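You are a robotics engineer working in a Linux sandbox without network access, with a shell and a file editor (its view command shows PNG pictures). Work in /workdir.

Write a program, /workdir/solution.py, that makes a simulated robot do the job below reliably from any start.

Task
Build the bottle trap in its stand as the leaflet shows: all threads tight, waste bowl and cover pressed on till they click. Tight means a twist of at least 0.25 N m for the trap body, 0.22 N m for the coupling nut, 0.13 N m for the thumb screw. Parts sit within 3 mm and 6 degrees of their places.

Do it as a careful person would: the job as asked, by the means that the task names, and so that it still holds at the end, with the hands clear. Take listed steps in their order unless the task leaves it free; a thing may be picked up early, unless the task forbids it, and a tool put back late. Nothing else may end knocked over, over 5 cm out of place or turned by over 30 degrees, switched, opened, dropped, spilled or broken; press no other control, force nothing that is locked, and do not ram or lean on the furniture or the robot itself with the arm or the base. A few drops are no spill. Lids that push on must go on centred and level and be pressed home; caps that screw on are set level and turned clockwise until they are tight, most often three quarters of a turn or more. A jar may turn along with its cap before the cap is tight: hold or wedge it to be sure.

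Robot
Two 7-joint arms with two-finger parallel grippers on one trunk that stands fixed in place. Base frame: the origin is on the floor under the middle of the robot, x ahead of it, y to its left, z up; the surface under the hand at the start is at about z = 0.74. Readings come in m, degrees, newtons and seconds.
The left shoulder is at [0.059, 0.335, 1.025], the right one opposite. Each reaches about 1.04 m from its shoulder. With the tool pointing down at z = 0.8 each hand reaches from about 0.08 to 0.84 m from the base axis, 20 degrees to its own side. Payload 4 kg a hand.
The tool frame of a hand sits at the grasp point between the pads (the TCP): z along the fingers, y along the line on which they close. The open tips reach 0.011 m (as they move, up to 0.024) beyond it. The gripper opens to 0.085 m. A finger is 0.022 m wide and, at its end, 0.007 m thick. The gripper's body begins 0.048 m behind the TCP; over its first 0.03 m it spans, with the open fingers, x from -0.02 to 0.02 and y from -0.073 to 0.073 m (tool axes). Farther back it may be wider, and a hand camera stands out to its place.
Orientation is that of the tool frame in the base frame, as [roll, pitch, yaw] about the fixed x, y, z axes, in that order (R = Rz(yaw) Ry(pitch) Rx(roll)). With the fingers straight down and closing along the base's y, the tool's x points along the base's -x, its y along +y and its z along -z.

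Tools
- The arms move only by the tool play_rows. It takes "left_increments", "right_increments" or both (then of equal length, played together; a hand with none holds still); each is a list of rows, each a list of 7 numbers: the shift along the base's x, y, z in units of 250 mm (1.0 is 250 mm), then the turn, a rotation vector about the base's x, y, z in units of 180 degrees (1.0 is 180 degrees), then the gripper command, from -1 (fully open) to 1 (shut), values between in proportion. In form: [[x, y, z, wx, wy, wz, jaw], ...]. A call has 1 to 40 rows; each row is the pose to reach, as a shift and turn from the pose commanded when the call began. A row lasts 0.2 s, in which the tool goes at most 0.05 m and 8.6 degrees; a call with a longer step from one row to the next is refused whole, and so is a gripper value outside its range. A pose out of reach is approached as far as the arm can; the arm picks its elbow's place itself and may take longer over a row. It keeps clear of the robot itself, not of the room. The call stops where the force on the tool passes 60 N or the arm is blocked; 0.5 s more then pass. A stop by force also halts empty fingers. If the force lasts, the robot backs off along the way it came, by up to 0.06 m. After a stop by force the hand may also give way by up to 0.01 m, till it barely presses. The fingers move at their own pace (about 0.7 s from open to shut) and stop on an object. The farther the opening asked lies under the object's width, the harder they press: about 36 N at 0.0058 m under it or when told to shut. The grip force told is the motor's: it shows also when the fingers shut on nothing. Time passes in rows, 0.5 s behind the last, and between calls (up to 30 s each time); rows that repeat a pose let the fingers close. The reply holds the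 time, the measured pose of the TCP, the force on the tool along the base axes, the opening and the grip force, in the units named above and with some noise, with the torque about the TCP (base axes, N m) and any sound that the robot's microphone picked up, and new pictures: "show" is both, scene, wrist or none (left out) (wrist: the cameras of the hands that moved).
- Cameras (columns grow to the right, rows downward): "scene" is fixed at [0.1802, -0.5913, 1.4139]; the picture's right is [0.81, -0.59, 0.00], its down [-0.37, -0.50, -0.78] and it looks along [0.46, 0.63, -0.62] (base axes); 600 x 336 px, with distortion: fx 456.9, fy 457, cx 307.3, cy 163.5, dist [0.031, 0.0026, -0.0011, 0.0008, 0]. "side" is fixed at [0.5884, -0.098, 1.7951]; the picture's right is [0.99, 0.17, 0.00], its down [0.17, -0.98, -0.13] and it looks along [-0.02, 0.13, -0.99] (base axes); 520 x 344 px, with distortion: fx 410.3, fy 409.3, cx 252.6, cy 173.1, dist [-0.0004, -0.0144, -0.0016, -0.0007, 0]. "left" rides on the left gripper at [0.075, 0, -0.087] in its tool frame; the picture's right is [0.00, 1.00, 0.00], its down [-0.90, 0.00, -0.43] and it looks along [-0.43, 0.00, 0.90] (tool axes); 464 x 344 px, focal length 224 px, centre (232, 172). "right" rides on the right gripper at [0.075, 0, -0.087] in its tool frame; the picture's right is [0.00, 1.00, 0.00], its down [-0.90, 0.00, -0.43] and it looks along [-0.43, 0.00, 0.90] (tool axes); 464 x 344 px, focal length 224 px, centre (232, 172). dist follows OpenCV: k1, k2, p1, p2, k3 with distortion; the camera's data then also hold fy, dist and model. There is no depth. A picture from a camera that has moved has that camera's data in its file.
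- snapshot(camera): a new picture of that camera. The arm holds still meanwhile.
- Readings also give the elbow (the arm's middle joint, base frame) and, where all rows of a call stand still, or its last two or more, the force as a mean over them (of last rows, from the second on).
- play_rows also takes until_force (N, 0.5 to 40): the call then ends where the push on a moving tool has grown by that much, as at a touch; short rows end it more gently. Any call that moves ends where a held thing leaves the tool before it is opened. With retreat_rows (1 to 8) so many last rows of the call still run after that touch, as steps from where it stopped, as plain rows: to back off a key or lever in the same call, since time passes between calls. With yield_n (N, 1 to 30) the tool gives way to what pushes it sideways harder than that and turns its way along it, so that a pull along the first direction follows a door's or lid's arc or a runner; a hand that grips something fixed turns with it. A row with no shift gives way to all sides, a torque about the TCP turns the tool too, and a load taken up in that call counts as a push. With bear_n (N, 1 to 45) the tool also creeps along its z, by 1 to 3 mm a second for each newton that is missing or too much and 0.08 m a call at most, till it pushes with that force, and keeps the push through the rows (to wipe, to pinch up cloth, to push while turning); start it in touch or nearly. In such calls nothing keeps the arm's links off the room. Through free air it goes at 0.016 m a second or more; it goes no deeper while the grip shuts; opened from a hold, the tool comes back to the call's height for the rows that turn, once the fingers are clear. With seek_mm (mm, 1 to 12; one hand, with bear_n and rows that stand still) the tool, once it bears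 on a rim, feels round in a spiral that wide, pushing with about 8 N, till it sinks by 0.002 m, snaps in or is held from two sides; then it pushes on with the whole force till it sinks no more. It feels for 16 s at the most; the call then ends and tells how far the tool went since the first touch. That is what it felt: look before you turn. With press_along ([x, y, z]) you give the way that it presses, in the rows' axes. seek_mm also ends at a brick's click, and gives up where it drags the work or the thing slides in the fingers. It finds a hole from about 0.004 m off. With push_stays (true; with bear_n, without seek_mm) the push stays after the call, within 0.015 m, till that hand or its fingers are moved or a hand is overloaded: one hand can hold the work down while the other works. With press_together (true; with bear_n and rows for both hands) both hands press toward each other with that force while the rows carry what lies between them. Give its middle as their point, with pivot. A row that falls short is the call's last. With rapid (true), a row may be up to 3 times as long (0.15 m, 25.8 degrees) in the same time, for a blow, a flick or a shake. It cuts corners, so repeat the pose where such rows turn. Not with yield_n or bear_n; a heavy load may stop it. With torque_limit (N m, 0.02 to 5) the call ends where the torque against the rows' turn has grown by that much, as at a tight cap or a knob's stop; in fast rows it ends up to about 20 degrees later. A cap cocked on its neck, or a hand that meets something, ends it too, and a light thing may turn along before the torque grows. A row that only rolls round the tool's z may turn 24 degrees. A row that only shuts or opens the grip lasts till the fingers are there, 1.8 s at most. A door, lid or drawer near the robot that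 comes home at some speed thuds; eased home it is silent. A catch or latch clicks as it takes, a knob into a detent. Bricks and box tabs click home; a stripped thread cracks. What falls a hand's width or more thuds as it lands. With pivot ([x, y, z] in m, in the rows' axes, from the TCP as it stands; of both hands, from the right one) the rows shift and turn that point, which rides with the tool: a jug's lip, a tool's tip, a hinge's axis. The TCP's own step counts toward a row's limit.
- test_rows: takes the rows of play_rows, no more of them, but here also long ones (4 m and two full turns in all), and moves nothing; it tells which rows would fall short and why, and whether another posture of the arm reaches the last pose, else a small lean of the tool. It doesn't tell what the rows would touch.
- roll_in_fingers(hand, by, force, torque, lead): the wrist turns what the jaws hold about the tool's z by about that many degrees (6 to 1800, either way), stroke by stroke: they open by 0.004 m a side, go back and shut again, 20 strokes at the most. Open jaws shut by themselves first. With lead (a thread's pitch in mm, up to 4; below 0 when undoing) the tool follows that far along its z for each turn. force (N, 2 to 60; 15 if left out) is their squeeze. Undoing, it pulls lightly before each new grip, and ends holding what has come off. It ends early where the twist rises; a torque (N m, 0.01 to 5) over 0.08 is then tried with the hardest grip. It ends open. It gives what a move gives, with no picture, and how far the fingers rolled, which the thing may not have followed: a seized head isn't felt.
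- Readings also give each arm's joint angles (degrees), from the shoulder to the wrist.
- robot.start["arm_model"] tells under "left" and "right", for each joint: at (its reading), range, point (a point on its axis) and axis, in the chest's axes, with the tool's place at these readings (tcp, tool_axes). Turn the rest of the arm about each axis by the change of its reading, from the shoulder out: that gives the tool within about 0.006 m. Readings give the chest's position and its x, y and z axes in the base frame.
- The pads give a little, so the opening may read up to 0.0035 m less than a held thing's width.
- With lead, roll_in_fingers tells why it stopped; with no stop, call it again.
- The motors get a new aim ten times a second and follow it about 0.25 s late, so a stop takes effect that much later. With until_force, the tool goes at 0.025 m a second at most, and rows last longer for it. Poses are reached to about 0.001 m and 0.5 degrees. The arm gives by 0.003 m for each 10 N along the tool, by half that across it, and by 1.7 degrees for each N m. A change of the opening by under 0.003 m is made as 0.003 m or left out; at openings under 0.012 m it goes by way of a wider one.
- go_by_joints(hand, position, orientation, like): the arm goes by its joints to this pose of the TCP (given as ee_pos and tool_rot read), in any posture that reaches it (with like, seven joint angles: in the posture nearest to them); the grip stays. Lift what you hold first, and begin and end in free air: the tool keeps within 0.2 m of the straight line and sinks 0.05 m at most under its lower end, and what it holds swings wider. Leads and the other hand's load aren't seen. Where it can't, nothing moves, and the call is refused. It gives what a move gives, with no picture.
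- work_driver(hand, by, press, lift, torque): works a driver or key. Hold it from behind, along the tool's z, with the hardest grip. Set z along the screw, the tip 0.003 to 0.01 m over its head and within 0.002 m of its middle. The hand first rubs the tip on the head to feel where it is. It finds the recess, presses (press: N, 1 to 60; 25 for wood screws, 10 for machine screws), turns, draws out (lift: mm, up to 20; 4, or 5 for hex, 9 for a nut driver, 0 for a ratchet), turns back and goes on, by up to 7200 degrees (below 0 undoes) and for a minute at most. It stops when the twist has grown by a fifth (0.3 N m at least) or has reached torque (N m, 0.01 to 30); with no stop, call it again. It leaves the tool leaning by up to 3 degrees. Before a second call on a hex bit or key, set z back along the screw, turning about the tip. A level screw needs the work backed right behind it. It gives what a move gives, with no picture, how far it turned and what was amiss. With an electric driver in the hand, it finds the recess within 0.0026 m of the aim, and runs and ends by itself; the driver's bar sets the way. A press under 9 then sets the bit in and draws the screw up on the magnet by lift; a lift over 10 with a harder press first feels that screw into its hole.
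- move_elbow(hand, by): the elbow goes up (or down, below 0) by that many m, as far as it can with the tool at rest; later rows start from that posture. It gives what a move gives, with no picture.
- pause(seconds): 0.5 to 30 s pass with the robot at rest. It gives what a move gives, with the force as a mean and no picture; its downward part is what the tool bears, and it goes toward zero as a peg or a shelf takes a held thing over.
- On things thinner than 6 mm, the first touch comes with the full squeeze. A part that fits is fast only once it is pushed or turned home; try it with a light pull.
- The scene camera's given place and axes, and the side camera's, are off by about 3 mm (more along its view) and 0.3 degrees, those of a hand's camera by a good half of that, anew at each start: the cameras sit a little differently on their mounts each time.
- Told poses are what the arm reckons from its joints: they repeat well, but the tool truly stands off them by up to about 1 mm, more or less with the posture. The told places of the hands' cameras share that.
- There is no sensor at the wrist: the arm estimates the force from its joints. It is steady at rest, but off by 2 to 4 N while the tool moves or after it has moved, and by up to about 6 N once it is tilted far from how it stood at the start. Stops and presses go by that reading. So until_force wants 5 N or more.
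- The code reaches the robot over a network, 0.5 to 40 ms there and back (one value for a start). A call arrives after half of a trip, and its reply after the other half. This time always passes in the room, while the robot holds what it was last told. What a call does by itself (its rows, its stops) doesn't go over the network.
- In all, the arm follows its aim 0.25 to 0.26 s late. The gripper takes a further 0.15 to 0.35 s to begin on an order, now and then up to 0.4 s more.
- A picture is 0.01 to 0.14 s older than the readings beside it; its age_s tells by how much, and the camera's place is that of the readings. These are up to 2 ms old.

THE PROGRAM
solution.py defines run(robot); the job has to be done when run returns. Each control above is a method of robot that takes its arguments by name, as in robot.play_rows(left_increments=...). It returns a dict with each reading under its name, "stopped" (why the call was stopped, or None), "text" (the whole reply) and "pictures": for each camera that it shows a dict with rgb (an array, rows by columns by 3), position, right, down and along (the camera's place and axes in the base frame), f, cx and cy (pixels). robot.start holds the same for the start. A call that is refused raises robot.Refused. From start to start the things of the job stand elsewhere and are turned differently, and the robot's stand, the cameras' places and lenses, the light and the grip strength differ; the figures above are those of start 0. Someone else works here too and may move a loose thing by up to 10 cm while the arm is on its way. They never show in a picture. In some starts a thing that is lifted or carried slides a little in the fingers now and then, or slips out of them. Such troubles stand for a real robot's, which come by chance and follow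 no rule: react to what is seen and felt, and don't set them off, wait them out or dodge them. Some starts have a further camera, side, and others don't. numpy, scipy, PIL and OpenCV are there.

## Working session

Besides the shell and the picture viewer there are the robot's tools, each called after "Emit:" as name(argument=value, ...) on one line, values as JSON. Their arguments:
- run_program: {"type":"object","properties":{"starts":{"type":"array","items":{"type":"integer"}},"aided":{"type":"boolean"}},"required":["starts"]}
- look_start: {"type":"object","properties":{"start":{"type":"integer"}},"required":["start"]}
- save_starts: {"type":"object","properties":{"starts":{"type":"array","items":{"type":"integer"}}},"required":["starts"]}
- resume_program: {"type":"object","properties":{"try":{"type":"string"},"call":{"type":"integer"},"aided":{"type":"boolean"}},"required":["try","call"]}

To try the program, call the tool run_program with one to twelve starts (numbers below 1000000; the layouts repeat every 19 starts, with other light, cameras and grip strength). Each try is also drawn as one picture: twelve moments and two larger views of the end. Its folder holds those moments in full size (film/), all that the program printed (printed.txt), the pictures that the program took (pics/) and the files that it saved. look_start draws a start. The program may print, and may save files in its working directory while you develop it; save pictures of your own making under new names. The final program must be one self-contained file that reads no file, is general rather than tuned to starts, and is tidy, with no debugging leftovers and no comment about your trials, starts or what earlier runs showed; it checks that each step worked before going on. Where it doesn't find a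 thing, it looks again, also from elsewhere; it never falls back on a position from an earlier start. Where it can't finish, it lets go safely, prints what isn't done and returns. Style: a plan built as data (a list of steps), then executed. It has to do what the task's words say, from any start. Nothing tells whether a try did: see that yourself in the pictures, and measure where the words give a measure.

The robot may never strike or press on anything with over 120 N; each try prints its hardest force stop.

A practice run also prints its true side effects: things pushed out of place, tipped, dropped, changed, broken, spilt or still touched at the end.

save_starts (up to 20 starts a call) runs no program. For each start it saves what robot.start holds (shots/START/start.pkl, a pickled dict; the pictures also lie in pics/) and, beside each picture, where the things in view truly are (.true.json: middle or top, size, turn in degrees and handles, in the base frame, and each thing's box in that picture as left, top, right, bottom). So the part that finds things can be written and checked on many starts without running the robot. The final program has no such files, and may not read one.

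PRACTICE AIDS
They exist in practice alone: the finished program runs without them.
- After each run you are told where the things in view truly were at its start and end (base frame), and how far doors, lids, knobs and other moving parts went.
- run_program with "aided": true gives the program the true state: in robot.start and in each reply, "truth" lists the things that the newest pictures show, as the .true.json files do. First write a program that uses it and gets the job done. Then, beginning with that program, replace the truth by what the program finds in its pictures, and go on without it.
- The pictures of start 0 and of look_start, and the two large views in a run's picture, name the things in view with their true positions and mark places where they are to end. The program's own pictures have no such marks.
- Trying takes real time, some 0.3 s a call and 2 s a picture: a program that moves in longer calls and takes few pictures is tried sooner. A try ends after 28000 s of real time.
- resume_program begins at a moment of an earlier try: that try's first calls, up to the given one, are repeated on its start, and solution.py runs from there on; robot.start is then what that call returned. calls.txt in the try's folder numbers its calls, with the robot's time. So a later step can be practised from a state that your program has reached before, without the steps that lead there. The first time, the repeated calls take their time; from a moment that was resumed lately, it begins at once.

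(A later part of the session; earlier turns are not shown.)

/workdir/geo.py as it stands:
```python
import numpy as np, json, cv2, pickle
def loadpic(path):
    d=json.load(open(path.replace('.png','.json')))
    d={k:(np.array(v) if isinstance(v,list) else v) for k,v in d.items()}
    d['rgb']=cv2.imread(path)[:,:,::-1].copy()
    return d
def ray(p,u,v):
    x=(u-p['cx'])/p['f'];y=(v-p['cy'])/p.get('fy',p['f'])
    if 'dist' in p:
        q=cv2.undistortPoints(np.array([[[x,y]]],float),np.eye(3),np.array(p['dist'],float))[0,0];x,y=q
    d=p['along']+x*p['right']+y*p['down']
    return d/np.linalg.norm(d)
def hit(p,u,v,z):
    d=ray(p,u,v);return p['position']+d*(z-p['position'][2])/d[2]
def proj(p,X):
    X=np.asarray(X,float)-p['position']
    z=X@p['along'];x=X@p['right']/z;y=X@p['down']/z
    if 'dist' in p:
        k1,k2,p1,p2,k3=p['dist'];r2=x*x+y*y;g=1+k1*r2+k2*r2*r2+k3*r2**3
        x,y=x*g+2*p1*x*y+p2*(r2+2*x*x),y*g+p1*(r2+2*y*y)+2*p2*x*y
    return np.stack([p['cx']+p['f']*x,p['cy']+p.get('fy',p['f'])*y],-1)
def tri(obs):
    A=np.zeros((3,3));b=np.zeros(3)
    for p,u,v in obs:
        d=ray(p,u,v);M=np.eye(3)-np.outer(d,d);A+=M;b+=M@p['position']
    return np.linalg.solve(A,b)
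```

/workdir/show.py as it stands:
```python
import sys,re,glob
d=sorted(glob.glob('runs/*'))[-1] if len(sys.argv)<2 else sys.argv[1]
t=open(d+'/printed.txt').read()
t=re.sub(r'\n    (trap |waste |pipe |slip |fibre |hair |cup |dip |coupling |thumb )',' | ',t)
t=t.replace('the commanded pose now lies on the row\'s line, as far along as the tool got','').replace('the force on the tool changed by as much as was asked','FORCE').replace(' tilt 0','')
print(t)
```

```bash
cd /workdir; python3 show.py | sed -E 's/\[0\.5[0-9]+, [-0-9.]+, 0\.[0-9]+\] //g' | sed -z 's/\n    LT/ LT/g' | cut -c1-230
```

```text
    waste strainer yaw -80.0 [0.967, 0.986]
 r [ 587.2    1.  1013.3] yaw 0.3 F [ 1.1 -1.2 10.1] T [ 0.06  0.11 -0.11] w 18.0 g 36.0 q7 131.7
 l [ 420.   379.8 1100. ] yaw 14.2 F [-0.8 -1.4  0.7] T [ 0.19 -0.12  0.13] w 66.4 g 0.1 q7 175.2
 r [ 587.     0.6 1012.5] yaw 0.4 F [ 2.5 -0.8  0. ] T [ 0.2   0.23 -0.12] w 30.4 g 0.1 q7 132.1
[ 0. -1. -0.] [-0.  0. -1.]
 l [ 420.3  380.6 1100.4] yaw -9.7 F [-0.6 -2.   0.2] T [ 0.3  -0.12  0.11] w 75.6 g 0.0 q7 175.0
 l [ 586.6  199.4 1049.6] yaw -45.1 F [-1.6 -1.1  0.3] T [ 0.21 -0.1   0.13] w 75.6 g 0.1 q7 175.3
side l [ 587.1  150.6 1007.5] yaw -56.4 F [-2.7 -0.1  2.9] T [ 0.23 -0.12  0.38] w 75.6 g 0.1 q7 175.3
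[ -18.    98.2 -150.6   89.5   94.2  109.7  175.3]
hold l [589.8  20.6 962.5] yaw -53.5 F [-3.3 21.2  7.4] T [-2.05  0.43  0.11] w 45.2 g 35.5 q7 168.3
t r [ 590.3   -7.1 1016.3] yaw -3.3 F [ 0.1 -2.2  1.7] T [ 0.46  0.15 -0.19] w 0.0 g 28.5 q7 129.0 | screw [0.611, -0.03, 0.98] yaw 27.0 tilt 11 [0.957, 1.004] | bowl [0.608, -0.026, 0.96] yaw 0.0 tilt 11 [0.928, 0.991] LT [0.38 0
t r [ 590.4   -7.9 1016.4] yaw -6.3 F [ 1.9 -2.5  1.3] T [ 0.37  0.43 -0.04] w 0.0 g 28.9 q7 126.2 | screw [0.611, -0.03, 0.98] yaw 27.0 tilt 11 [0.957, 1.004] | bowl [0.608, -0.027, 0.96] yaw 0.0 tilt 11 [0.928, 0.991] LT [0.36 0
t r [ 590.5   -7.8 1016.4] yaw -9.2 F [ 0.5 -1.1  2.2] T [ 0.15  0.18 -0.06] w 0.0 g 29.3 q7 123.4 | screw [0.611, -0.03, 0.98] yaw 27.0 tilt 11 [0.957, 1.004] | bowl [0.608, -0.027, 0.96] yaw 0.0 tilt 11 [0.928, 0.991] LT [0.39 0
t r [ 590.8   -7.8 1016.4] yaw -12.3 F [ 2.7 -1.9  2.9] T [ 0.33  0.29 -0.17] w 0.0 g 28.6 q7 120.6 | screw [0.611, -0.03, 0.98] yaw 27.0 tilt 11 [0.957, 1.004] | bowl [0.608, -0.027, 0.96] yaw 0.0 tilt 11 [0.928, 0.991] LT [0.37 
t r [ 591.    -7.1 1015.9] yaw -15.4 F [ 2.8 -1.9  2.5] T [ 0.29  0.42 -0.18] w 0.0 g 25.5 q7 117.5 | screw [0.611, -0.03, 0.98] yaw 27.0 tilt 11 [0.957, 1.004] | bowl [0.608, -0.026, 0.96] yaw 0.0 tilt 11 [0.928, 0.991] LT [ 0.45
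t r [ 590.5   -6.8 1015.9] yaw -18.2 F [ 1.3 -0.7  1.8] T [ 0.31  0.15 -0.24] w 0.0 g 25.9 q7 114.9 | screw [0.61, -0.03, 0.98] yaw 27.0 tilt 11 [0.957, 1.004] | bowl [0.608, -0.026, 0.96] yaw 0.0 tilt 11 [0.928, 0.991] LT [0.46 0
t r [ 591.1   -6.9 1015.9] yaw -21.0 F [ 1.6 -0.1  0.6] T [ 0.13  0.17 -0.23] w 0.0 g 25.7 q7 112.2 | screw [0.611, -0.03, 0.98] yaw 27.0 tilt 11 [0.957, 1.004] | bowl [0.608, -0.027, 0.96] yaw 0.0 tilt 11 [0.928, 0.991] LT [0.47 
t r [ 590.8   -6.5 1015.9] yaw -24.2 F [1.2 0.1 3.1] T [ 0.08  0.04 -0.2 ] w 0.0 g 25.6 q7 109.1 | screw [0.61, -0.03, 0.98] yaw 27.0 tilt 11 [0.957, 1.004] | bowl [0.608, -0.026, 0.96] yaw 0.0 tilt 11 [0.928, 0.991] LT [0.47 0.02
t r [ 591.    -6.8 1015.9] yaw -27.0 F [2.1 0.  1.3] T [ 0.13  0.28 -0.1 ] w 0.0 g 25.9 q7 106.6 | screw [0.61, -0.03, 0.98] yaw 27.0 tilt 11 [0.957, 1.004] | bowl [0.608, -0.027, 0.96] yaw 0.0 tilt 11 [0.928, 0.991] LT [0.46 0.01
t r [ 590.7   -6.9 1015.9] yaw -30.2 F [ 1.5 -0.7  2.8] T [ 0.29  0.06 -0.14] w 0.0 g 26.2 q7 103.3 | screw [0.61, -0.03, 0.98] yaw 27.0 tilt 11 [0.957, 1.004] | bowl [0.607, -0.027, 0.96] yaw 0.0 tilt 11 [0.928, 0.991] LT [0.49 0
t r [ 591.1   -7.2 1016.1] yaw -33.2 F [ 1.1 -0.1  2. ] T [ 0.14  0.03 -0.23] w 0.0 g 25.4 q7 100.6 | screw [0.61, -0.031, 0.98] yaw 27.0 tilt 11 [0.957, 1.004] | bowl [0.608, -0.027, 0.96] yaw 0.0 tilt 11 [0.928, 0.991] LT [0.48 
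t r [ 590.7   -6.5 1016.1] yaw -36.4 F [2.1 0.  0.5] T [ 0.03  0.24 -0.17] w 0.0 g 26.0 q7 97.7 | screw [0.609, -0.03, 0.98] yaw 27.0 tilt 11 [0.957, 1.004] | bowl [0.607, -0.027, 0.96] yaw 0.0 tilt 11 [0.928, 0.991] LT [0.46 0.01
t r [ 591.    -7.1 1016.2] yaw -39.0 F [ 2.8 -0.8  0.2] T [ 0.28  0.47 -0.14] w 0.0 g 26.2 q7 95.1 | screw [0.609, -0.031, 0.98] yaw 27.0 tilt 11 [0.957, 1.004] | bowl [0.607, -0.028, 0.96] yaw 0.0 tilt 11 [0.928, 0.991] LT [0.47 
t r [ 591.2   -6.9 1016.2] yaw -42.3 F [1.5 0.1 1.3] T [ 0.06  0.28 -0.15] w 0.0 g 25.9 q7 92.1 | screw [0.61, -0.031, 0.98] yaw 27.0 tilt 11 [0.957, 1.004] | bowl [0.607, -0.028, 0.96] yaw 0.0 tilt 11 [0.928, 0.991] LT [0.47 0.02
t r [ 590.8   -6.9 1016.2] yaw -45.4 F [1.6 0.1 1.6] T [ 0.03  0.1  -0.22] w 0.0 g 25.5 q7 89.0 | screw [0.609, -0.031, 0.98] yaw 27.0 tilt 11 [0.957, 1.004] | bowl [0.607, -0.028, 0.96] yaw 0.0 tilt 11 [0.928, 0.991] LT [0.47 0.0
t r [ 590.7   -6.7 1016.1] yaw -48.2 F [ 0.4 -0.7  2.9] T [ 0.17 -0.01 -0.2 ] w 0.0 g 26.2 q7 86.3 | screw [0.609, -0.031, 0.98] yaw 27.0 tilt 11 [0.957, 1.004] | bowl [0.606, -0.027, 0.96] yaw 0.0 tilt 11 [0.928, 0.991] LT [0.47 
t r [ 590.3   -6.8 1016.1] yaw -51.3 F [ 1.7 -0.7  0.9] T [ 0.1   0.23 -0.15] w 0.0 g 25.5 q7 83.4 | screw [0.608, -0.031, 0.981] yaw 27.0 tilt 11 [0.958, 1.004] | bowl [0.606, -0.027, 0.96] yaw 0.0 tilt 11 [0.928, 0.991] LT [0.47
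t r [ 590.7   -7.3 1016.2] yaw -54.3 F [2.4 0.2 1.6] T [ 0.04  0.42 -0.14] w 0.0 g 26.1 q7 80.6 | screw [0.608, -0.031, 0.98] yaw 27.0 tilt 11 [0.957, 1.004] | bowl [0.606, -0.028, 0.96] yaw 0.0 tilt 11 [0.928, 0.991] LT [0.48 0.0
t r [ 590.6   -7.  1016.1] yaw -57.3 F [ 1.6 -0.6  1.2] T [ 0.18  0.22 -0.13] w 0.0 g 25.7 q7 77.7 | screw [0.608, -0.031, 0.981] yaw 27.0 tilt 11 [0.958, 1.004] | bowl [0.606, -0.028, 0.96] yaw 0.0 tilt 11 [0.928, 0.991] LT [0.47
t r [ 590.6   -6.7 1016.1] yaw -60.1 F [ 0.5 -0.2  1.5] T [ 0.14  0.03 -0.15] w 0.0 g 25.9 q7 75.0 | screw [0.608, -0.031, 0.981] yaw 27.0 tilt 11 [0.958, 1.004] | bowl [0.606, -0.027, 0.96] yaw 0.0 tilt 11 [0.928, 0.991] LT [0.47
t r [ 590.2   -7.  1016.1] yaw -63.2 F [ 1.  -0.4  2.5] T [ 0.19  0.08 -0.24] w 0.0 g 25.2 q7 72.1 | screw [0.607, -0.031, 0.981] yaw 27.0 tilt 11 [0.958, 1.004] | bowl [0.605, -0.028, 0.96] yaw 0.0 tilt 11 [0.928, 0.991] LT [0.47
t r [ 590.7   -7.3 1016.1] yaw -66.3 F [1.  0.1 2.3] T [ 0.15  0.21 -0.3 ] w 0.0 g 26.2 q7 69.2 | screw [0.608, -0.031, 0.981] yaw 27.0 tilt 11 [0.958, 1.003] | bowl [0.605, -0.028, 0.96] yaw 0.0 tilt 11 [0.928, 0.991] LT [0.46 0.
t r [ 590.8   -7.  1016.1] yaw -69.4 F [ 1.4 -0.9  3.1] T [ 0.27  0.26 -0.18] w 0.0 g 25.5 q7 66.3 | screw [0.608, -0.031, 0.981] yaw 27.0 tilt 11 [0.958, 1.004] | bowl [0.605, -0.028, 0.96] yaw 0.0 tilt 11 [0.928, 0.991] LT [0.47
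t r [ 590.6   -7.  1016.1] yaw -72.2 F [ 1.9 -0.8  1.9] T [ 0.2   0.36 -0.16] w 0.0 g 25.7 q7 63.6 | screw [0.607, -0.031, 0.981] yaw 27.0 tilt 11 [0.958, 1.004] | bowl [0.605, -0.028, 0.96] yaw 0.0 tilt 11 [0.928, 0.991] LT [0.47
t r [ 591.    -6.5 1016. ] yaw -75.3 F [ 1.2 -0.3  2.1] T [ 0.1   0.24 -0.18] w 0.0 g 26.1 q7 60.8 | screw [0.607, -0.031, 0.981] yaw 27.0 tilt 11 [0.958, 1.004] | bowl [0.605, -0.028, 0.96] yaw 0.0 tilt 11 [0.928, 0.991] LT [0.47
open r [ 590.5   -7.6 1014.8] yaw -75.3 F [ 1.8 -0.1 -0.8] T [ 0.12  0.27 -0.2 ] w 30.0 g 0.1 q7 60.7
pick waste cover r [ 590.3 -210.1  783.4] yaw -0.2 F [ 2.6 -0.7 -1.4] T [ 0.29  0.36 -0.08] w 57.6 g 35.6 q7 134.2
place tip z 999.1 r [ 587.2    0.5 1018.5] yaw -0.2 F [ 1.8 -1.1 -0.2] T [ 0.33  0.17 -0.21] w 57.6 g 36.1 q7 132.7 stopped in row 14 (right hand): FORCE;  | cover [0.588, 0.0, 1.001] yaw 71.0 tilt 1 [0.991, 1.011]
press r [ 587.1    0.5 1018.4] yaw -0.2 F [ 1.9 -0.9  1.9] T [ 0.26  0.17 -0.2 ] w 57.6 g 35.8 q7 132.7
press r [ 587.1    0.6 1018.4] yaw -0.2 F [ 2.1 -0.8  4.4] T [ 0.23  0.19 -0.2 ] w 57.6 g 36.2 q7 132.6
press r [ 587.     0.8 1018.3] yaw -0.2 F [ 2.2 -0.8  7.4] T [ 0.2   0.19 -0.2 ] w 57.6 g 35.1 q7 132.5
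press r [ 587.     1.  1018.2] yaw -0.2 F [ 2.2 -0.6  8.5] T [ 0.16  0.18 -0.19] w 57.6 g 35.9 q7 132.5
press r [ 587.3    0.6 1018.2] yaw -0.2 F [ 2.3 -0.4 11.2] T [ 0.14  0.21 -0.19] w 57.6 g 36.2 q7 132.5
press r [ 587.2    1.  1018.1] yaw -0.3 F [ 2.5 -0.5 13.8] T [ 0.11  0.21 -0.19] w 57.6 g 35.8 q7 132.4
press r [ 586.6    1.2 1018.3] yaw -0.2 F [ 3.1  0.1 15.7] T [-0.02  0.26 -0.12] w 57.6 g 35.5 q7 132.2
press r [ 587.3    1.2 1018. ] yaw -0.3 F [ 2.9 -0.5 18.1] T [ 0.03  0.36 -0.1 ] w 57.6 g 35.6 q7 132.2
press r [ 587.     1.7 1016. ] yaw -0.2 F [ 3.4  0.2 19.4] T [-0.12  0.42 -0.17] w 57.6 g 35.6 q7 132.0
press r [ 587.     0.7 1015.9] yaw -0.3 F [ 3.2 -0.4 21.6] T [-0.18  0.4  -0.16] w 57.6 g 35.1 q7 132.0 | cover [0.588, 0.001, 1.0] yaw 72.0 tilt 4 [0.988, 1.012] | cover yaw 4.0 tilt 17 [0.751, 0.788]
```

View /workdir/runs/018_start7/film.png

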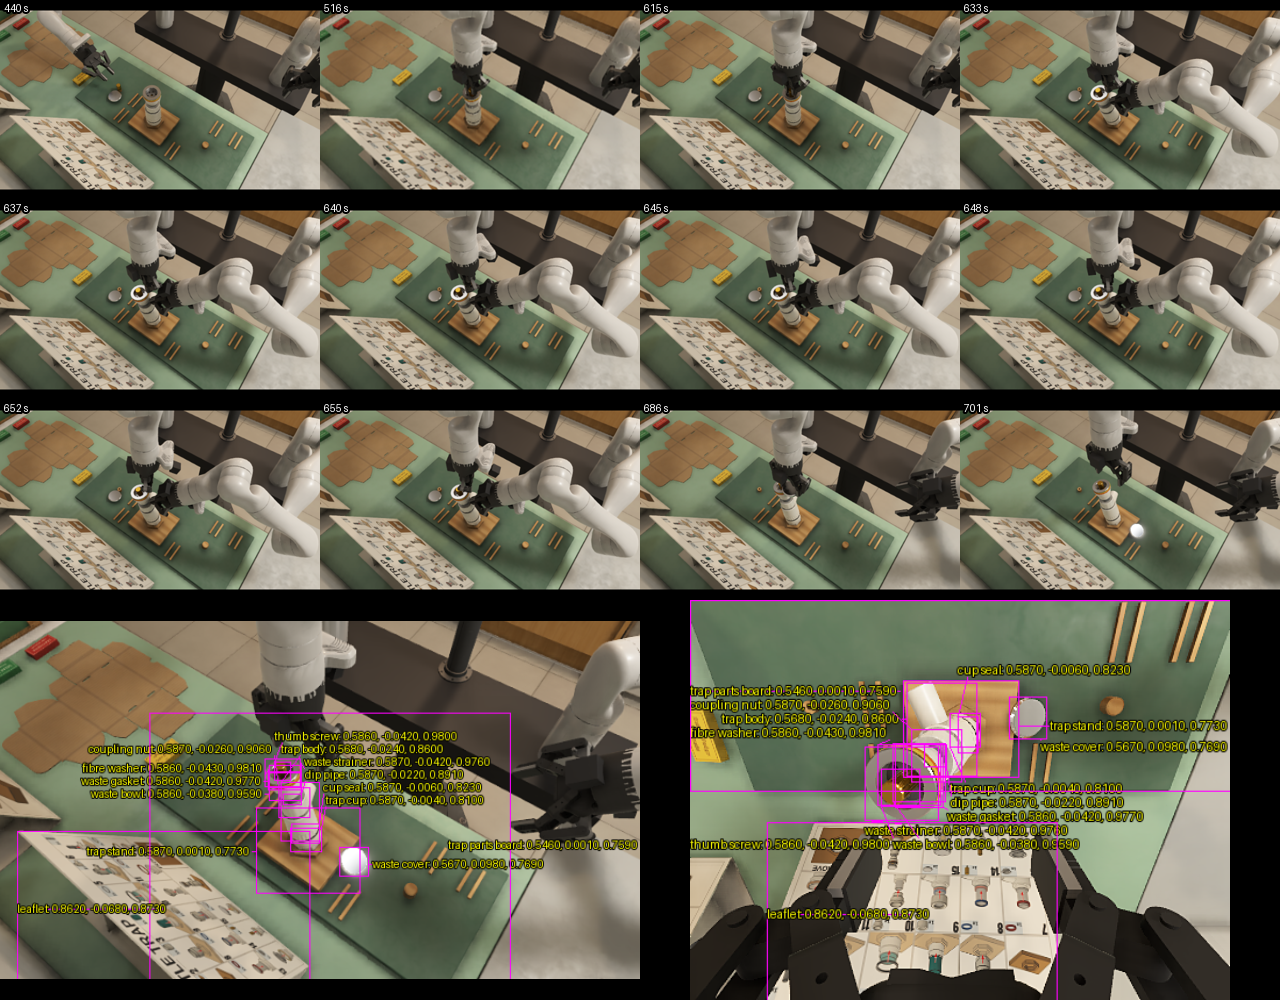

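```bash
cd /workdir; ls; ls src runs | head -80; cat devlib.py; cat mk.sh
```

```text
devlib.py
df1.py
df2.py
dimfit.py
e1.py
e2.py
e3.py
e4.py
e5.py
e6.py
geo.py
gv.py
mk.sh
mont.py
pics
runs
shots
show.py
solution.py
src
start0
tab.py
v
vis0.py
runs:
002_start0
003_start1
004_start1
005_start0
005_start1
005_start17
005_start2
005_start5
005_start8
006_start7
007_start7
008_start7
009_start7
010_start7
011_start7
012_start7
013_start7
014_start7
015_start7
016_start7
017_start7
018_start7

src:
a_geom.py
import numpy as np, cv2, pickle
from scipy.spatial.transform import Rotation as Rot
np.set_printoptions(suppress=True,precision=4,linewidth=200)
DOWN=np.diag([-1.,1.,-1.])
def rz(a): return Rot.from_euler('z',a,degrees=True).as_matrix()
def ry(a): return Rot.from_euler('y',a,degrees=True).as_matrix()
def rx(a): return Rot.from_euler('x',a,degrees=True).as_matrix()
CAM=np.array([0.075,0,-0.087])
TRUTH={}
def seen(o):
    for t in o.get('truth') or []: TRUTH[t['name']]=t
    return o
class Arm:
    def __init__(s,robot,side):
        s.r=robot;s.side=side;s.take(robot.start if side+'_ee_pos' in robot.start else robot.pause(seconds=0.5));s.pc,s.Rc=s.p,s.R
        s.jaw=1. if s.g>10 else jawfor(s.w)
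    def take(s,o):
        s.o=seen(o);k=s.side
        s.p=np.array(o[k+'_ee_pos']);s.R=Rot.from_euler('xyz',o[k+'_tool_rot'],degrees=True).as_matrix()
        s.F=np.array(o[k+'_force']);s.T=np.array(o[k+'_ft_torque']);s.w=o[k+'_width'];s.g=o[k+'_grasp_force'];s.q=np.array(o[k+'_joint angles'])
        return o
    def sync(s): s.pc,s.Rc=s.p,s.R
    def play(s,rows,**kw):
        o=s.take(s.r.play_rows(**{s.side+'_increments':[list(map(float,r)) for r in rows]},**kw))
        r=np.array(rows[-1]);s.pc=s.pc+r[:3]*0.25;s.Rc=Rot.from_rotvec(r[3:6]*np.pi).as_matrix()@s.Rc
        if o['stopped'] or 'bear_n' in kw or 'yield_n' in kw or np.linalg.norm(s.pc-s.p)>0.006: s.sync()
        return o
    def go(s,p=None,R=None,jaw=None,step=0.045,rstep=8.,hold=0,yaw=None,**kw):
        p=s.pc if p is None else np.array(p,float)
        if yaw is not None: R=rz(yaw)@s.Rc
        R=s.Rc if R is None else R
        if jaw is not None: s.jaw=jaw
        d=p-s.pc;w=Rot.from_matrix(R@s.Rc.T).as_rotvec(degrees=True) if yaw is None else np.array([0,0,yaw])
        n=max(1,int(np.ceil(max(np.linalg.norm(d)/step,np.linalg.norm(w)/rstep))))
        left=n
        while left:
            m=min(left,40-hold);left-=m
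            rows=[[*(d*i/n/0.25),*(w*i/n/180),s.jaw] for i in range(1,m+1)]
            o=s.play(rows+[rows[-1]]*hold,**kw)
            if o['stopped']: break
        return o
    def up(s,dz,**kw): return s.go(s.pc+[0,0,dz],**kw)
    def grip(s,jaw):
        s.jaw=jaw
        return s.play([[0,0,0,0,0,0,jaw]])
    def snap(s):
        return seen(s.r.snapshot(camera=s.side))['pictures'][s.side]
    def look(s,target,dist,yaw=0,pitch=0):
        R=rz(yaw)@ry(-pitch)@DOWN
        a=R@np.array([-0.43,0,0.903])
        o=s.go(np.array(target)-a*dist-R@CAM,R)
        return s.snap()
    def yaw(s): v=s.R@DOWN.T;return np.degrees(np.arctan2(v[1,0],v[0,0]))
    def info(s,tag=''):
        t=s.o['text'];snd=[l for l in t.split('\n') if not l.startswith(('clock','left','right','chest'))]
        print(tag,s.side[0],np.round(s.p*1000,1),'yaw',round(s.yaw(),1),'F',s.F,'T',s.T,'w',round(s.w*1000,1),'g',s.g,'q7',s.q[6],*[x[:230] for x in snd])
def tip(w):
    s=0.643-(0.0425-w/2)/0.05715
    return 0.011+0.05715*(np.sqrt(1-s*s)-0.766)
def jawfor(w): return float(np.clip(1-2*w/0.085,-1,1))
def tr(robot,*names,cam='scene'):
    seen(robot.snapshot(camera=cam))
    for n in names:
        t=TRUTH[n];print('   ',n,t['centre'],'yaw',t['yaw'],'tilt',t['tilt'],t['foot_top_z'])
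def pick(A,xy,ztip,w,yaw=0,extra=0.02,high=1.0,jaw=1):
    p=np.array([xy[0],xy[1],ztip+tip(w)])
    A.go([A.pc[0],A.pc[1],max(high,A.pc[2])])
    A.go([p[0],p[1],high],rz(yaw)@DOWN,jaw=jawfor(w+extra))
    A.go(p+[0,0,0.03]);A.go(p,step=0.015);A.grip(jaw);A.info('pick');A.up(0.02,step=0.01);A.go([p[0],p[1],high])
def place(A,xy,ztip,w,yaw=0,above=0.025,f=8):
    p=np.array([xy[0],xy[1],ztip+tip(w)])
    A.go([p[0],p[1],A.pc[2]],rz(yaw)@DOWN);A.go(p+[0,0,above]);A.snap()
    A.go(p-[0,0,0.006],step=0.002,until_force=f);A.info('place tip z %.1f'%((A.p[2]-tip(w))*1000))
def free(A,w,high=1.0):
    A.grip(jawfor(w+0.016));A.up(0.03);A.go([A.pc[0],A.pc[1],max(high,A.pc[2])])
def where(name):
    t=TRUTH[name];c=np.array(t['centre'][:2])
    if name=='trap body': c=c-0.02*np.array([np.cos(np.radians(t['yaw'])),np.sin(np.radians(t['yaw']))])
    return c
def pickn(A,name,ztip,w,yaw=0,extra=0.02,high=1.0,jaw=1):
    A.go([A.pc[0],A.pc[1],max(high,A.pc[2])])
    for k in range(4):
        xy=where(name);p=np.array([xy[0],xy[1],ztip+tip(w)])
        A.go([p[0],p[1],high],yaw=yaw-round(A.yaw()),jaw=jawfor(w+extra));A.go(None,rz(yaw)@DOWN)
        A.go(p+[0,0,0.04]);A.snap()
        if np.linalg.norm(where(name)-xy)<0.002:
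            A.go(p,step=0.015);A.grip(jaw);A.info('pick '+name)
            if A.w>0.004: break
            A.grip(jawfor(w+extra))
        A.go([p[0],p[1],high]);A.snap()
    A.up(0.02,step=0.01);A.go([p[0],p[1],high])
def spin(A,deg,lead=0.,step=20,**kw):
    n=int(np.ceil(abs(deg)/step))
    return A.play([[0,0,-lead*deg*k/n/360/0.25,0,0,-deg*k/n/180,A.jaw] for k in range(1,n+1)],**kw)
#!/bin/bash
cat devlib.py "$1" > solution.py
```

```bash
cd /workdir; cat src/a_geom.py; cat dimfit.py; cat e6.py
```

```text
import itertools

import cv2
import numpy as np
from scipy.spatial.transform import Rotation

MM = 0.001
EX, EY, EZ = np.eye(3)


# ---------------------------------------------------------------- frames

def turn(axis, degrees):
    return Rotation.from_rotvec(np.asarray(axis, float) * degrees, degrees=True).as_matrix()


def frame(rot=np.eye(3), pos=(0, 0, 0)):
    pose = np.eye(4)
    pose[:3, :3], pose[:3, 3] = rot, pos
    return pose


def shift(x=0.0, y=0.0, z=0.0):
    return frame(pos=(x, y, z))


def inverse(pose):
    return frame(pose[:3, :3].T, -pose[:3, :3].T @ pose[:3, 3])


def apply(pose, points):
    return np.asarray(points) @ pose[:3, :3].T + pose[:3, 3]


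def rotation_vector(rot):
    return Rotation.from_matrix(rot).as_rotvec(degrees=True)


def unit(vector):
    return vector / np.maximum(np.linalg.norm(vector, axis=-1, keepdims=True), 1e-12)


def angle_between(a, b):
    return float(np.degrees(np.arccos(np.clip(unit(a) @ unit(b), -1, 1))))


def heading(vector):
    return float(np.degrees(np.arctan2(vector[1], vector[0])))


def wrap(degrees, period=360.0):
    return (degrees + period / 2) % period - period / 2


# ---------------------------------------------------------------- shapes

class Solid:
    """A turned solid, or a regular prism, from its counter-clockwise (radius, height) outline in mm."""

    CELL = 0.25 * MM

    def __init__(self, outline, sides=0, pose=np.eye(4)):
        self.outline = np.array(outline, float) * MM
        self.sides, self.pose, self.to_local = sides, pose, inverse(pose)
        cells = np.round(self.outline / self.CELL).astype(np.int32) + 8
        cells[cells[:, 0] == 8, 0] = 0
        section = np.zeros(cells.max(0)[::-1] + 8, np.uint8)
        cv2.fillPoly(section, [cells], 1)
        self.section = cv2.erode(section, np.ones((4, 4), np.uint8)).astype(bool)

    def contains(self, points):
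        x, y, z = np.moveaxis(apply(self.to_local, points), -1, 0)
        radius = np.hypot(x, y)
        if self.sides:
            step = 2 * np.pi / self.sides
            radius = radius * np.cos((np.arctan2(y, x) + step / 2) % step - step / 2)
        rows, cols = self.section.shape
        return self.section[np.clip((z / self.CELL + 8.5).astype(int), 0, rows - 1),
                            np.minimum((radius / self.CELL + 8.5).astype(int), cols - 1)]

    def ring(self, radius, height, angles):
        if self.sides:
            step = 2 * np.pi / self.sides
            facing = np.round(angles / step) * step
            radius = radius / np.cos(angles - facing)
        else:
            facing = angles
        flat = np.zeros_like(angles)
        return (np.stack([radius * np.cos(angles), radius * np.sin(angles), flat + height], -1),
                np.stack([-np.sin(facing), np.cos(facing), flat], -1))

    def edges(self, eye, spacing):
        """Points and tangents of the creases and of the outline as seen from the eye."""
        ex, ey, ez = apply(self.to_local, eye)
        found = []
        for (r0, z0), (r1, z1) in zip(self.outline, np.roll(self.outline, -1, 0)):
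            if r0 > 0:
                count = max(8, int(2 * np.pi * r0 / spacing))
                found.append(self.ring(r0, z0, (np.arange(count) + 0.5) * 2 * np.pi / count))
            if z1 - z0 < 2.4 * MM or min(r0, r1) <= 0:
                continue
            if self.sides:
                angles = (np.arange(self.sides) + 0.5) * 2 * np.pi / self.sides
            else:
                cosine = (r0 + (r1 - r0) / (z1 - z0) * (ez - z0)) / max(np.hypot(ex, ey), 1e-9)
                if abs(cosine) >= 1:
                    continue
                angles = np.arctan2(ey, ex) + np.arccos(cosine) * np.array([-1, 1])
            count = max(1, int((z1 - z0) / spacing))
            share = (np.arange(count)[:, None] + 0.5) / count
            for low, high in zip(self.ring(r0, z0, angles)[0], self.ring(r1, z1, angles)[0]):
                found.append((low + share * (high - low), np.tile(unit(high - low), (count, 1))))
        points, tangents = (np.concatenate(column) for column in zip(*found))
        return apply(self.pose, points), tangents @ self.pose[:3, :3].T

    def surface(self, spacing):
        points = []
        for start, end in zip(self.outline, np.roll(self.outline, -1, 0)):
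            count = max(1, int(round(np.linalg.norm(end - start) / spacing)))
            for radius, height in start + (end - start) * np.arange(count)[:, None] / count:
                around = max(1, int(np.ceil(2 * np.pi * radius / spacing)))
                points.append(self.ring(radius, height, np.arange(around) * 2 * np.pi / around)[0])
        return apply(self.pose, np.concatenate(points))


class Box:
    """A box between two corners given in mm."""

    def __init__(self, low, high):
        self.low, self.high = np.array(low, float) * MM, np.array(high, float) * MM

    def contains(self, points):
        return np.all((points > self.low + 0.3 * MM) & (points < self.high - 0.3 * MM), -1)

    def edges(self, eye, spacing):
        points, tangents = [], []
        for axis in range(3):
            count = max(1, int((self.high - self.low)[axis] / spacing))
            for corner in itertools.product(*[(self.low[i], self.high[i]) if i != axis else (0,) for i in range(3)]):
                along = self.low[axis] + (self.high - self.low)[axis] * (np.arange(count) + 0.5) / count
                points.append(np.array(corner) + along[:, None] * np.eye(3)[axis])
                tangents.append(np.tile(np.eye(3)[axis], (count, 1)))
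        return np.concatenate(points), np.concatenate(tangents)

    def surface(self, spacing):
        ticks = [np.linspace(a, b, int(np.ceil((b - a) / spacing)) + 1) for a, b in zip(self.low, self.high)]
        points = np.stack(np.meshgrid(*ticks), -1).reshape(-1, 3)
        return points[~self.contains(points)]


class Shape:
    """A union of solids."""

    def __init__(self, *solids):
        self.solids = solids
        self.cloud = np.concatenate([solid.surface(4 * MM) for solid in solids])
        self.middle = (self.cloud.min(0) + self.cloud.max(0)) / 2
        self.reach = np.linalg.norm(self.cloud - self.middle, axis=1).max()

    def contains(self, points):
        return np.any([solid.contains(points) for solid in self.solids], 0)

    def hides(self, points, eye, step=1.0 * MM):
        """Which points lie behind this shape as seen from the eye, all in the shape's frame."""
        hidden = np.zeros(len(points), bool)
        rays = unit(eye - points)
        nearest = np.sum((self.middle - points) * rays, 1)
        chord = self.reach ** 2 - np.sum((self.middle - points) ** 2, 1) + nearest ** 2
        close = (chord > 0) & (nearest + np.sqrt(np.abs(chord)) > 0)
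        if close.any():
            first = np.maximum(nearest - np.sqrt(np.abs(chord)), 0.6 * MM)[close]
            length = (nearest + np.sqrt(np.abs(chord)))[close] - first
            travel = first[:, None] + np.arange(0, max(length.max(), step), step)
            samples = points[close, None] + travel[..., None] * rays[close, None]
            hidden[close] = self.contains(samples.astype(np.float32)).any(1)
        return hidden

    def visible_edges(self, eye, spacing):
        points, tangents = (np.concatenate(column) for column in zip(*[s.edges(eye, spacing) for s in self.solids]))
        seen = ~self.hides(points, eye)
        return points[seen], tangents[seen]
import sys;sys.path.insert(0,'src')
from a_geom import *
from geo import loadpic
from scipy.ndimage import map_coordinates
def cam(p):
    return frame(np.stack([p['right'],p['down'],p['along']],1),p['position'])
def project(p,P):
    Q=apply(inverse(p['T']),P);return Q[...,:2]/Q[...,2:]*p['f']+[p['cx']-0.5,p['cy']-0.5]
def prep(path):
    p=loadpic(path);p['T']=cam(p);u,_,vt=np.linalg.svd(p['T'][:3,:3]);p['T'][:3,:3]=u@vt
    im=cv2.GaussianBlur(p['rgb'].astype(np.float32),(0,0),0.6)
    p['im']=im;return p
def search(p,uv,n,R):
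    s=np.arange(-R-1,R+1.01,0.25);t=np.stack([-n[:,1],n[:,0]],1)
    prof=0
    for k in (-1,0,1):
        xy=(uv[:,None]+s[None,:,None]*n[:,None]+k*t[:,None]).astype(np.float32)
        prof=prof+cv2.remap(p['im'],xy[...,0],xy[...,1],cv2.INTER_CUBIC)/3
    g=np.linalg.norm(prof[:,4:]-prof[:,:-4],axis=2);s=s[2:-2]
    pk=(g[:,1:-1]>=g[:,2:])&(g[:,1:-1]>g[:,:-2])
    sc=np.where(pk,np.minimum(g[:,1:-1],40)*np.exp(-0.5*(s[1:-1]/(R*0.7))**2),0)
    i=sc.argmax(1)+1;r=np.arange(len(i));a,b,c=g[r,i-1],g[r,i],g[r,i+1]
    off=s[i]+0.25*0.5*(a-c)/np.minimum(a-2*b+c,-1e-6)
    return np.clip(off,-R-1,R+1),np.where(sc.max(1)>0,b,0)
def wiggle(T,d): return frame(Rotation.from_rotvec(d[3:]).as_matrix()@T[:3,:3],T[:3,3]+d[:3])
def draw(p,T,shape,half=None,size=480,spacing=1.2*MM,pts=None):
    if pts is None: pts=apply(T,shape.visible_edges(apply(inverse(T),p['T'][:3,3]),spacing)[0])
    uv=project(p,pts);c=(uv.min(0)+uv.max(0))/2;half=half or (uv.max(0)-uv.min(0)).max()/2+6
    S=size/2/half;M=np.array([[-S,0,S*c[0]+size/2],[0,-S,S*c[1]+size/2]])
    im=cv2.warpAffine(p['rgb'][:,:,::-1].copy(),M,(size,size),flags=cv2.INTER_CUBIC)
    for q in uv@M[:,:2].T+M[:,2]: cv2.circle(im,(int(round(q[0])),int(round(q[1]))),1,(255,0,255),-1)
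    return im
def fit(build,dims,views,fixed=(),iters=10,R0=6,dsig=1.0,mask=None):
    """views: list of [pic, T, sigma6]; each view has its own pose"""
    keys=[k for k in dims if k not in fixed];d0=dict(dims);dims=dict(dims);T0=[v[1].copy() for v in views]
    for it in range(iters):
        R=max(1.5,R0*0.7**it);sh=build(**dims);n=len(keys)+6*len(views);H=np.zeros((n,n));b=np.zeros(n)
        alt=[build(**{**dims,k:dims[k]+1e-3}) for k in keys] if it>=3 else []
        for j,v in enumerate(views):
            p,T,sg=v;eye=apply(inverse(T),p['T'][:3,3])
            E=lambda s:[np.concatenate(c) for c in zip(*[q.edges(eye,1.2*MM) for q in s.solids])]
            P,Tn=E(sh);vis=~sh.hides(P,eye);W=apply(T,P);uv=project(p,W);t=unit(project(p,apply(T,P+Tn*1e-4))-uv);nn=np.stack([-t[:,1],t[:,0]],1)
            off,g=search(p,uv,nn,R);w=vis*np.clip((g-4)/15,0,1)/(1+(off/(0.35*R))**2)**2
            J=np.zeros((len(P),n))
            for i,a in enumerate(alt):
                P2=E(a)[0]
                if len(P2)==len(P): J[:,i]=((project(p,apply(T,P2))-uv)*nn).sum(1)/1e-3
            for i in range(6):
                J[:,len(keys)+6*j+i]=((project(p,apply(wiggle(T,np.eye(6)[i]*1e-5),P))-uv)*nn).sum(1)/1e-5
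            H+=(J*w[:,None]).T@J/4;b+=J.T@(w*off)/4
            sl=slice(len(keys)+6*j,len(keys)+6*j+6);pr=1/np.array(sg)**2
            H[sl,sl]+=np.diag(pr);b[sl]-=pr*np.r_[T[:3,3]-T0[j][:3,3],Rotation.from_matrix(T[:3,:3]@T0[j][:3,:3].T).as_rotvec()]
        for i,k in enumerate(keys): H[i,i]+=1/dsig**2;b[i]-=(dims[k]-d0[k])/dsig**2
        x=np.linalg.solve(H,b)
        for i,k in enumerate(keys): dims[k]+=x[i]
        for j,v in enumerate(views): v[1]=wiggle(v[1],x[len(keys)+6*j:][:6])
    sd=np.sqrt(np.diag(np.linalg.inv(H)))
    print({k:(round(float(dims[k]),1),round(float(sd[i]),2)) for i,k in enumerate(keys)})
    return dims,build(**dims)
def coarse(p,T,sh,R=10):
    P,Tn=sh.visible_edges(apply(inverse(T),p['T'][:3,3]),1.5*MM);uv=project(p,apply(T,P));t=unit(project(p,apply(T,P+Tn*1e-4))-uv)
    gx=cv2.Sobel(p['im'],-1,1,0)/8;gy=cv2.Sobel(p['im'],-1,0,1)/8;best=(-1,)
    for dx in range(-R,R+1):
        for dy in range(-R,R+1):
            q=np.round(uv+[dx,dy]).astype(int);q[:,0]=q[:,0].clip(0,463);q[:,1]=q[:,1].clip(0,343)
            s=np.minimum(np.linalg.norm(gx[q[:,1],q[:,0]]*-t[:,1:]+gy[q[:,1],q[:,0]]*t[:,:1],axis=1),12).mean()
            best=max(best,(s,dx,dy))
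    z=apply(inverse(p['T']),apply(T,sh.middle))[2]
    return shift(*(p['T'][:3,:3]@np.array([best[1],best[2],0])*z/p['f']))@T
def run(robot):
    L=Arm(robot,'left');R=Arm(robot,'right');T=TRUTH;B=0.756
    tr(robot,'waste strainer');S=T['waste strainer']['centre'][:2];R.info();L.info()
    R.jaw=1;R.up(0.0075);R.sync();R.grip(jawfor(0.03));R.go([*S,1.0133]);R.info()
    Rh=rz(-90)@ry(-90)@DOWN;print(Rh[:,2],Rh[:,0])
    p=np.array([*S,0.957])-Rh[:,2]*0.008
    L.go(None,rz(-10)@DOWN,jaw=jawfor(0.075));L.info();L.go([S[0],0.2,1.05],rz(-45)@DOWN);L.info();L.go(p-Rh[:,2]*0.08,Rh);L.info('side');print(L.q);L.snap()
    L.go(p,step=0.02);L.snap();L.grip(1);L.info('hold');R.grip(1)
    for i in range(25):
        R.go(yaw=-3,hold=2);R.info('t');tr(robot,'thumb screw','waste bowl');print('    LT',L.take(R.o) and L.T)
    R.grip(jawfor(0.03));R.info('open');R.up(0.05);L.grip(jawfor(0.075));L.go(p-Rh[:,2]*0.12);L.go([0.45,0.3,1.05]);R.go(yaw=-R.yaw())
    pickn(R,'waste cover',B+0.009,0.058,0,extra=0.012,high=1.07);R.snap()
    place(R,S,0.989+0.009,0.058,0,above=0.025,f=6);tr(robot,'waste cover')
    for i in range(10):
        R.up(-0.002,hold=2);R.info('press')
        if 'snap' in R.o['text']: break
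    tr(robot,'waste cover');R.up(0.008);free(R,0.058,1.08);R.snap();tr(robot,'waste cover')
```

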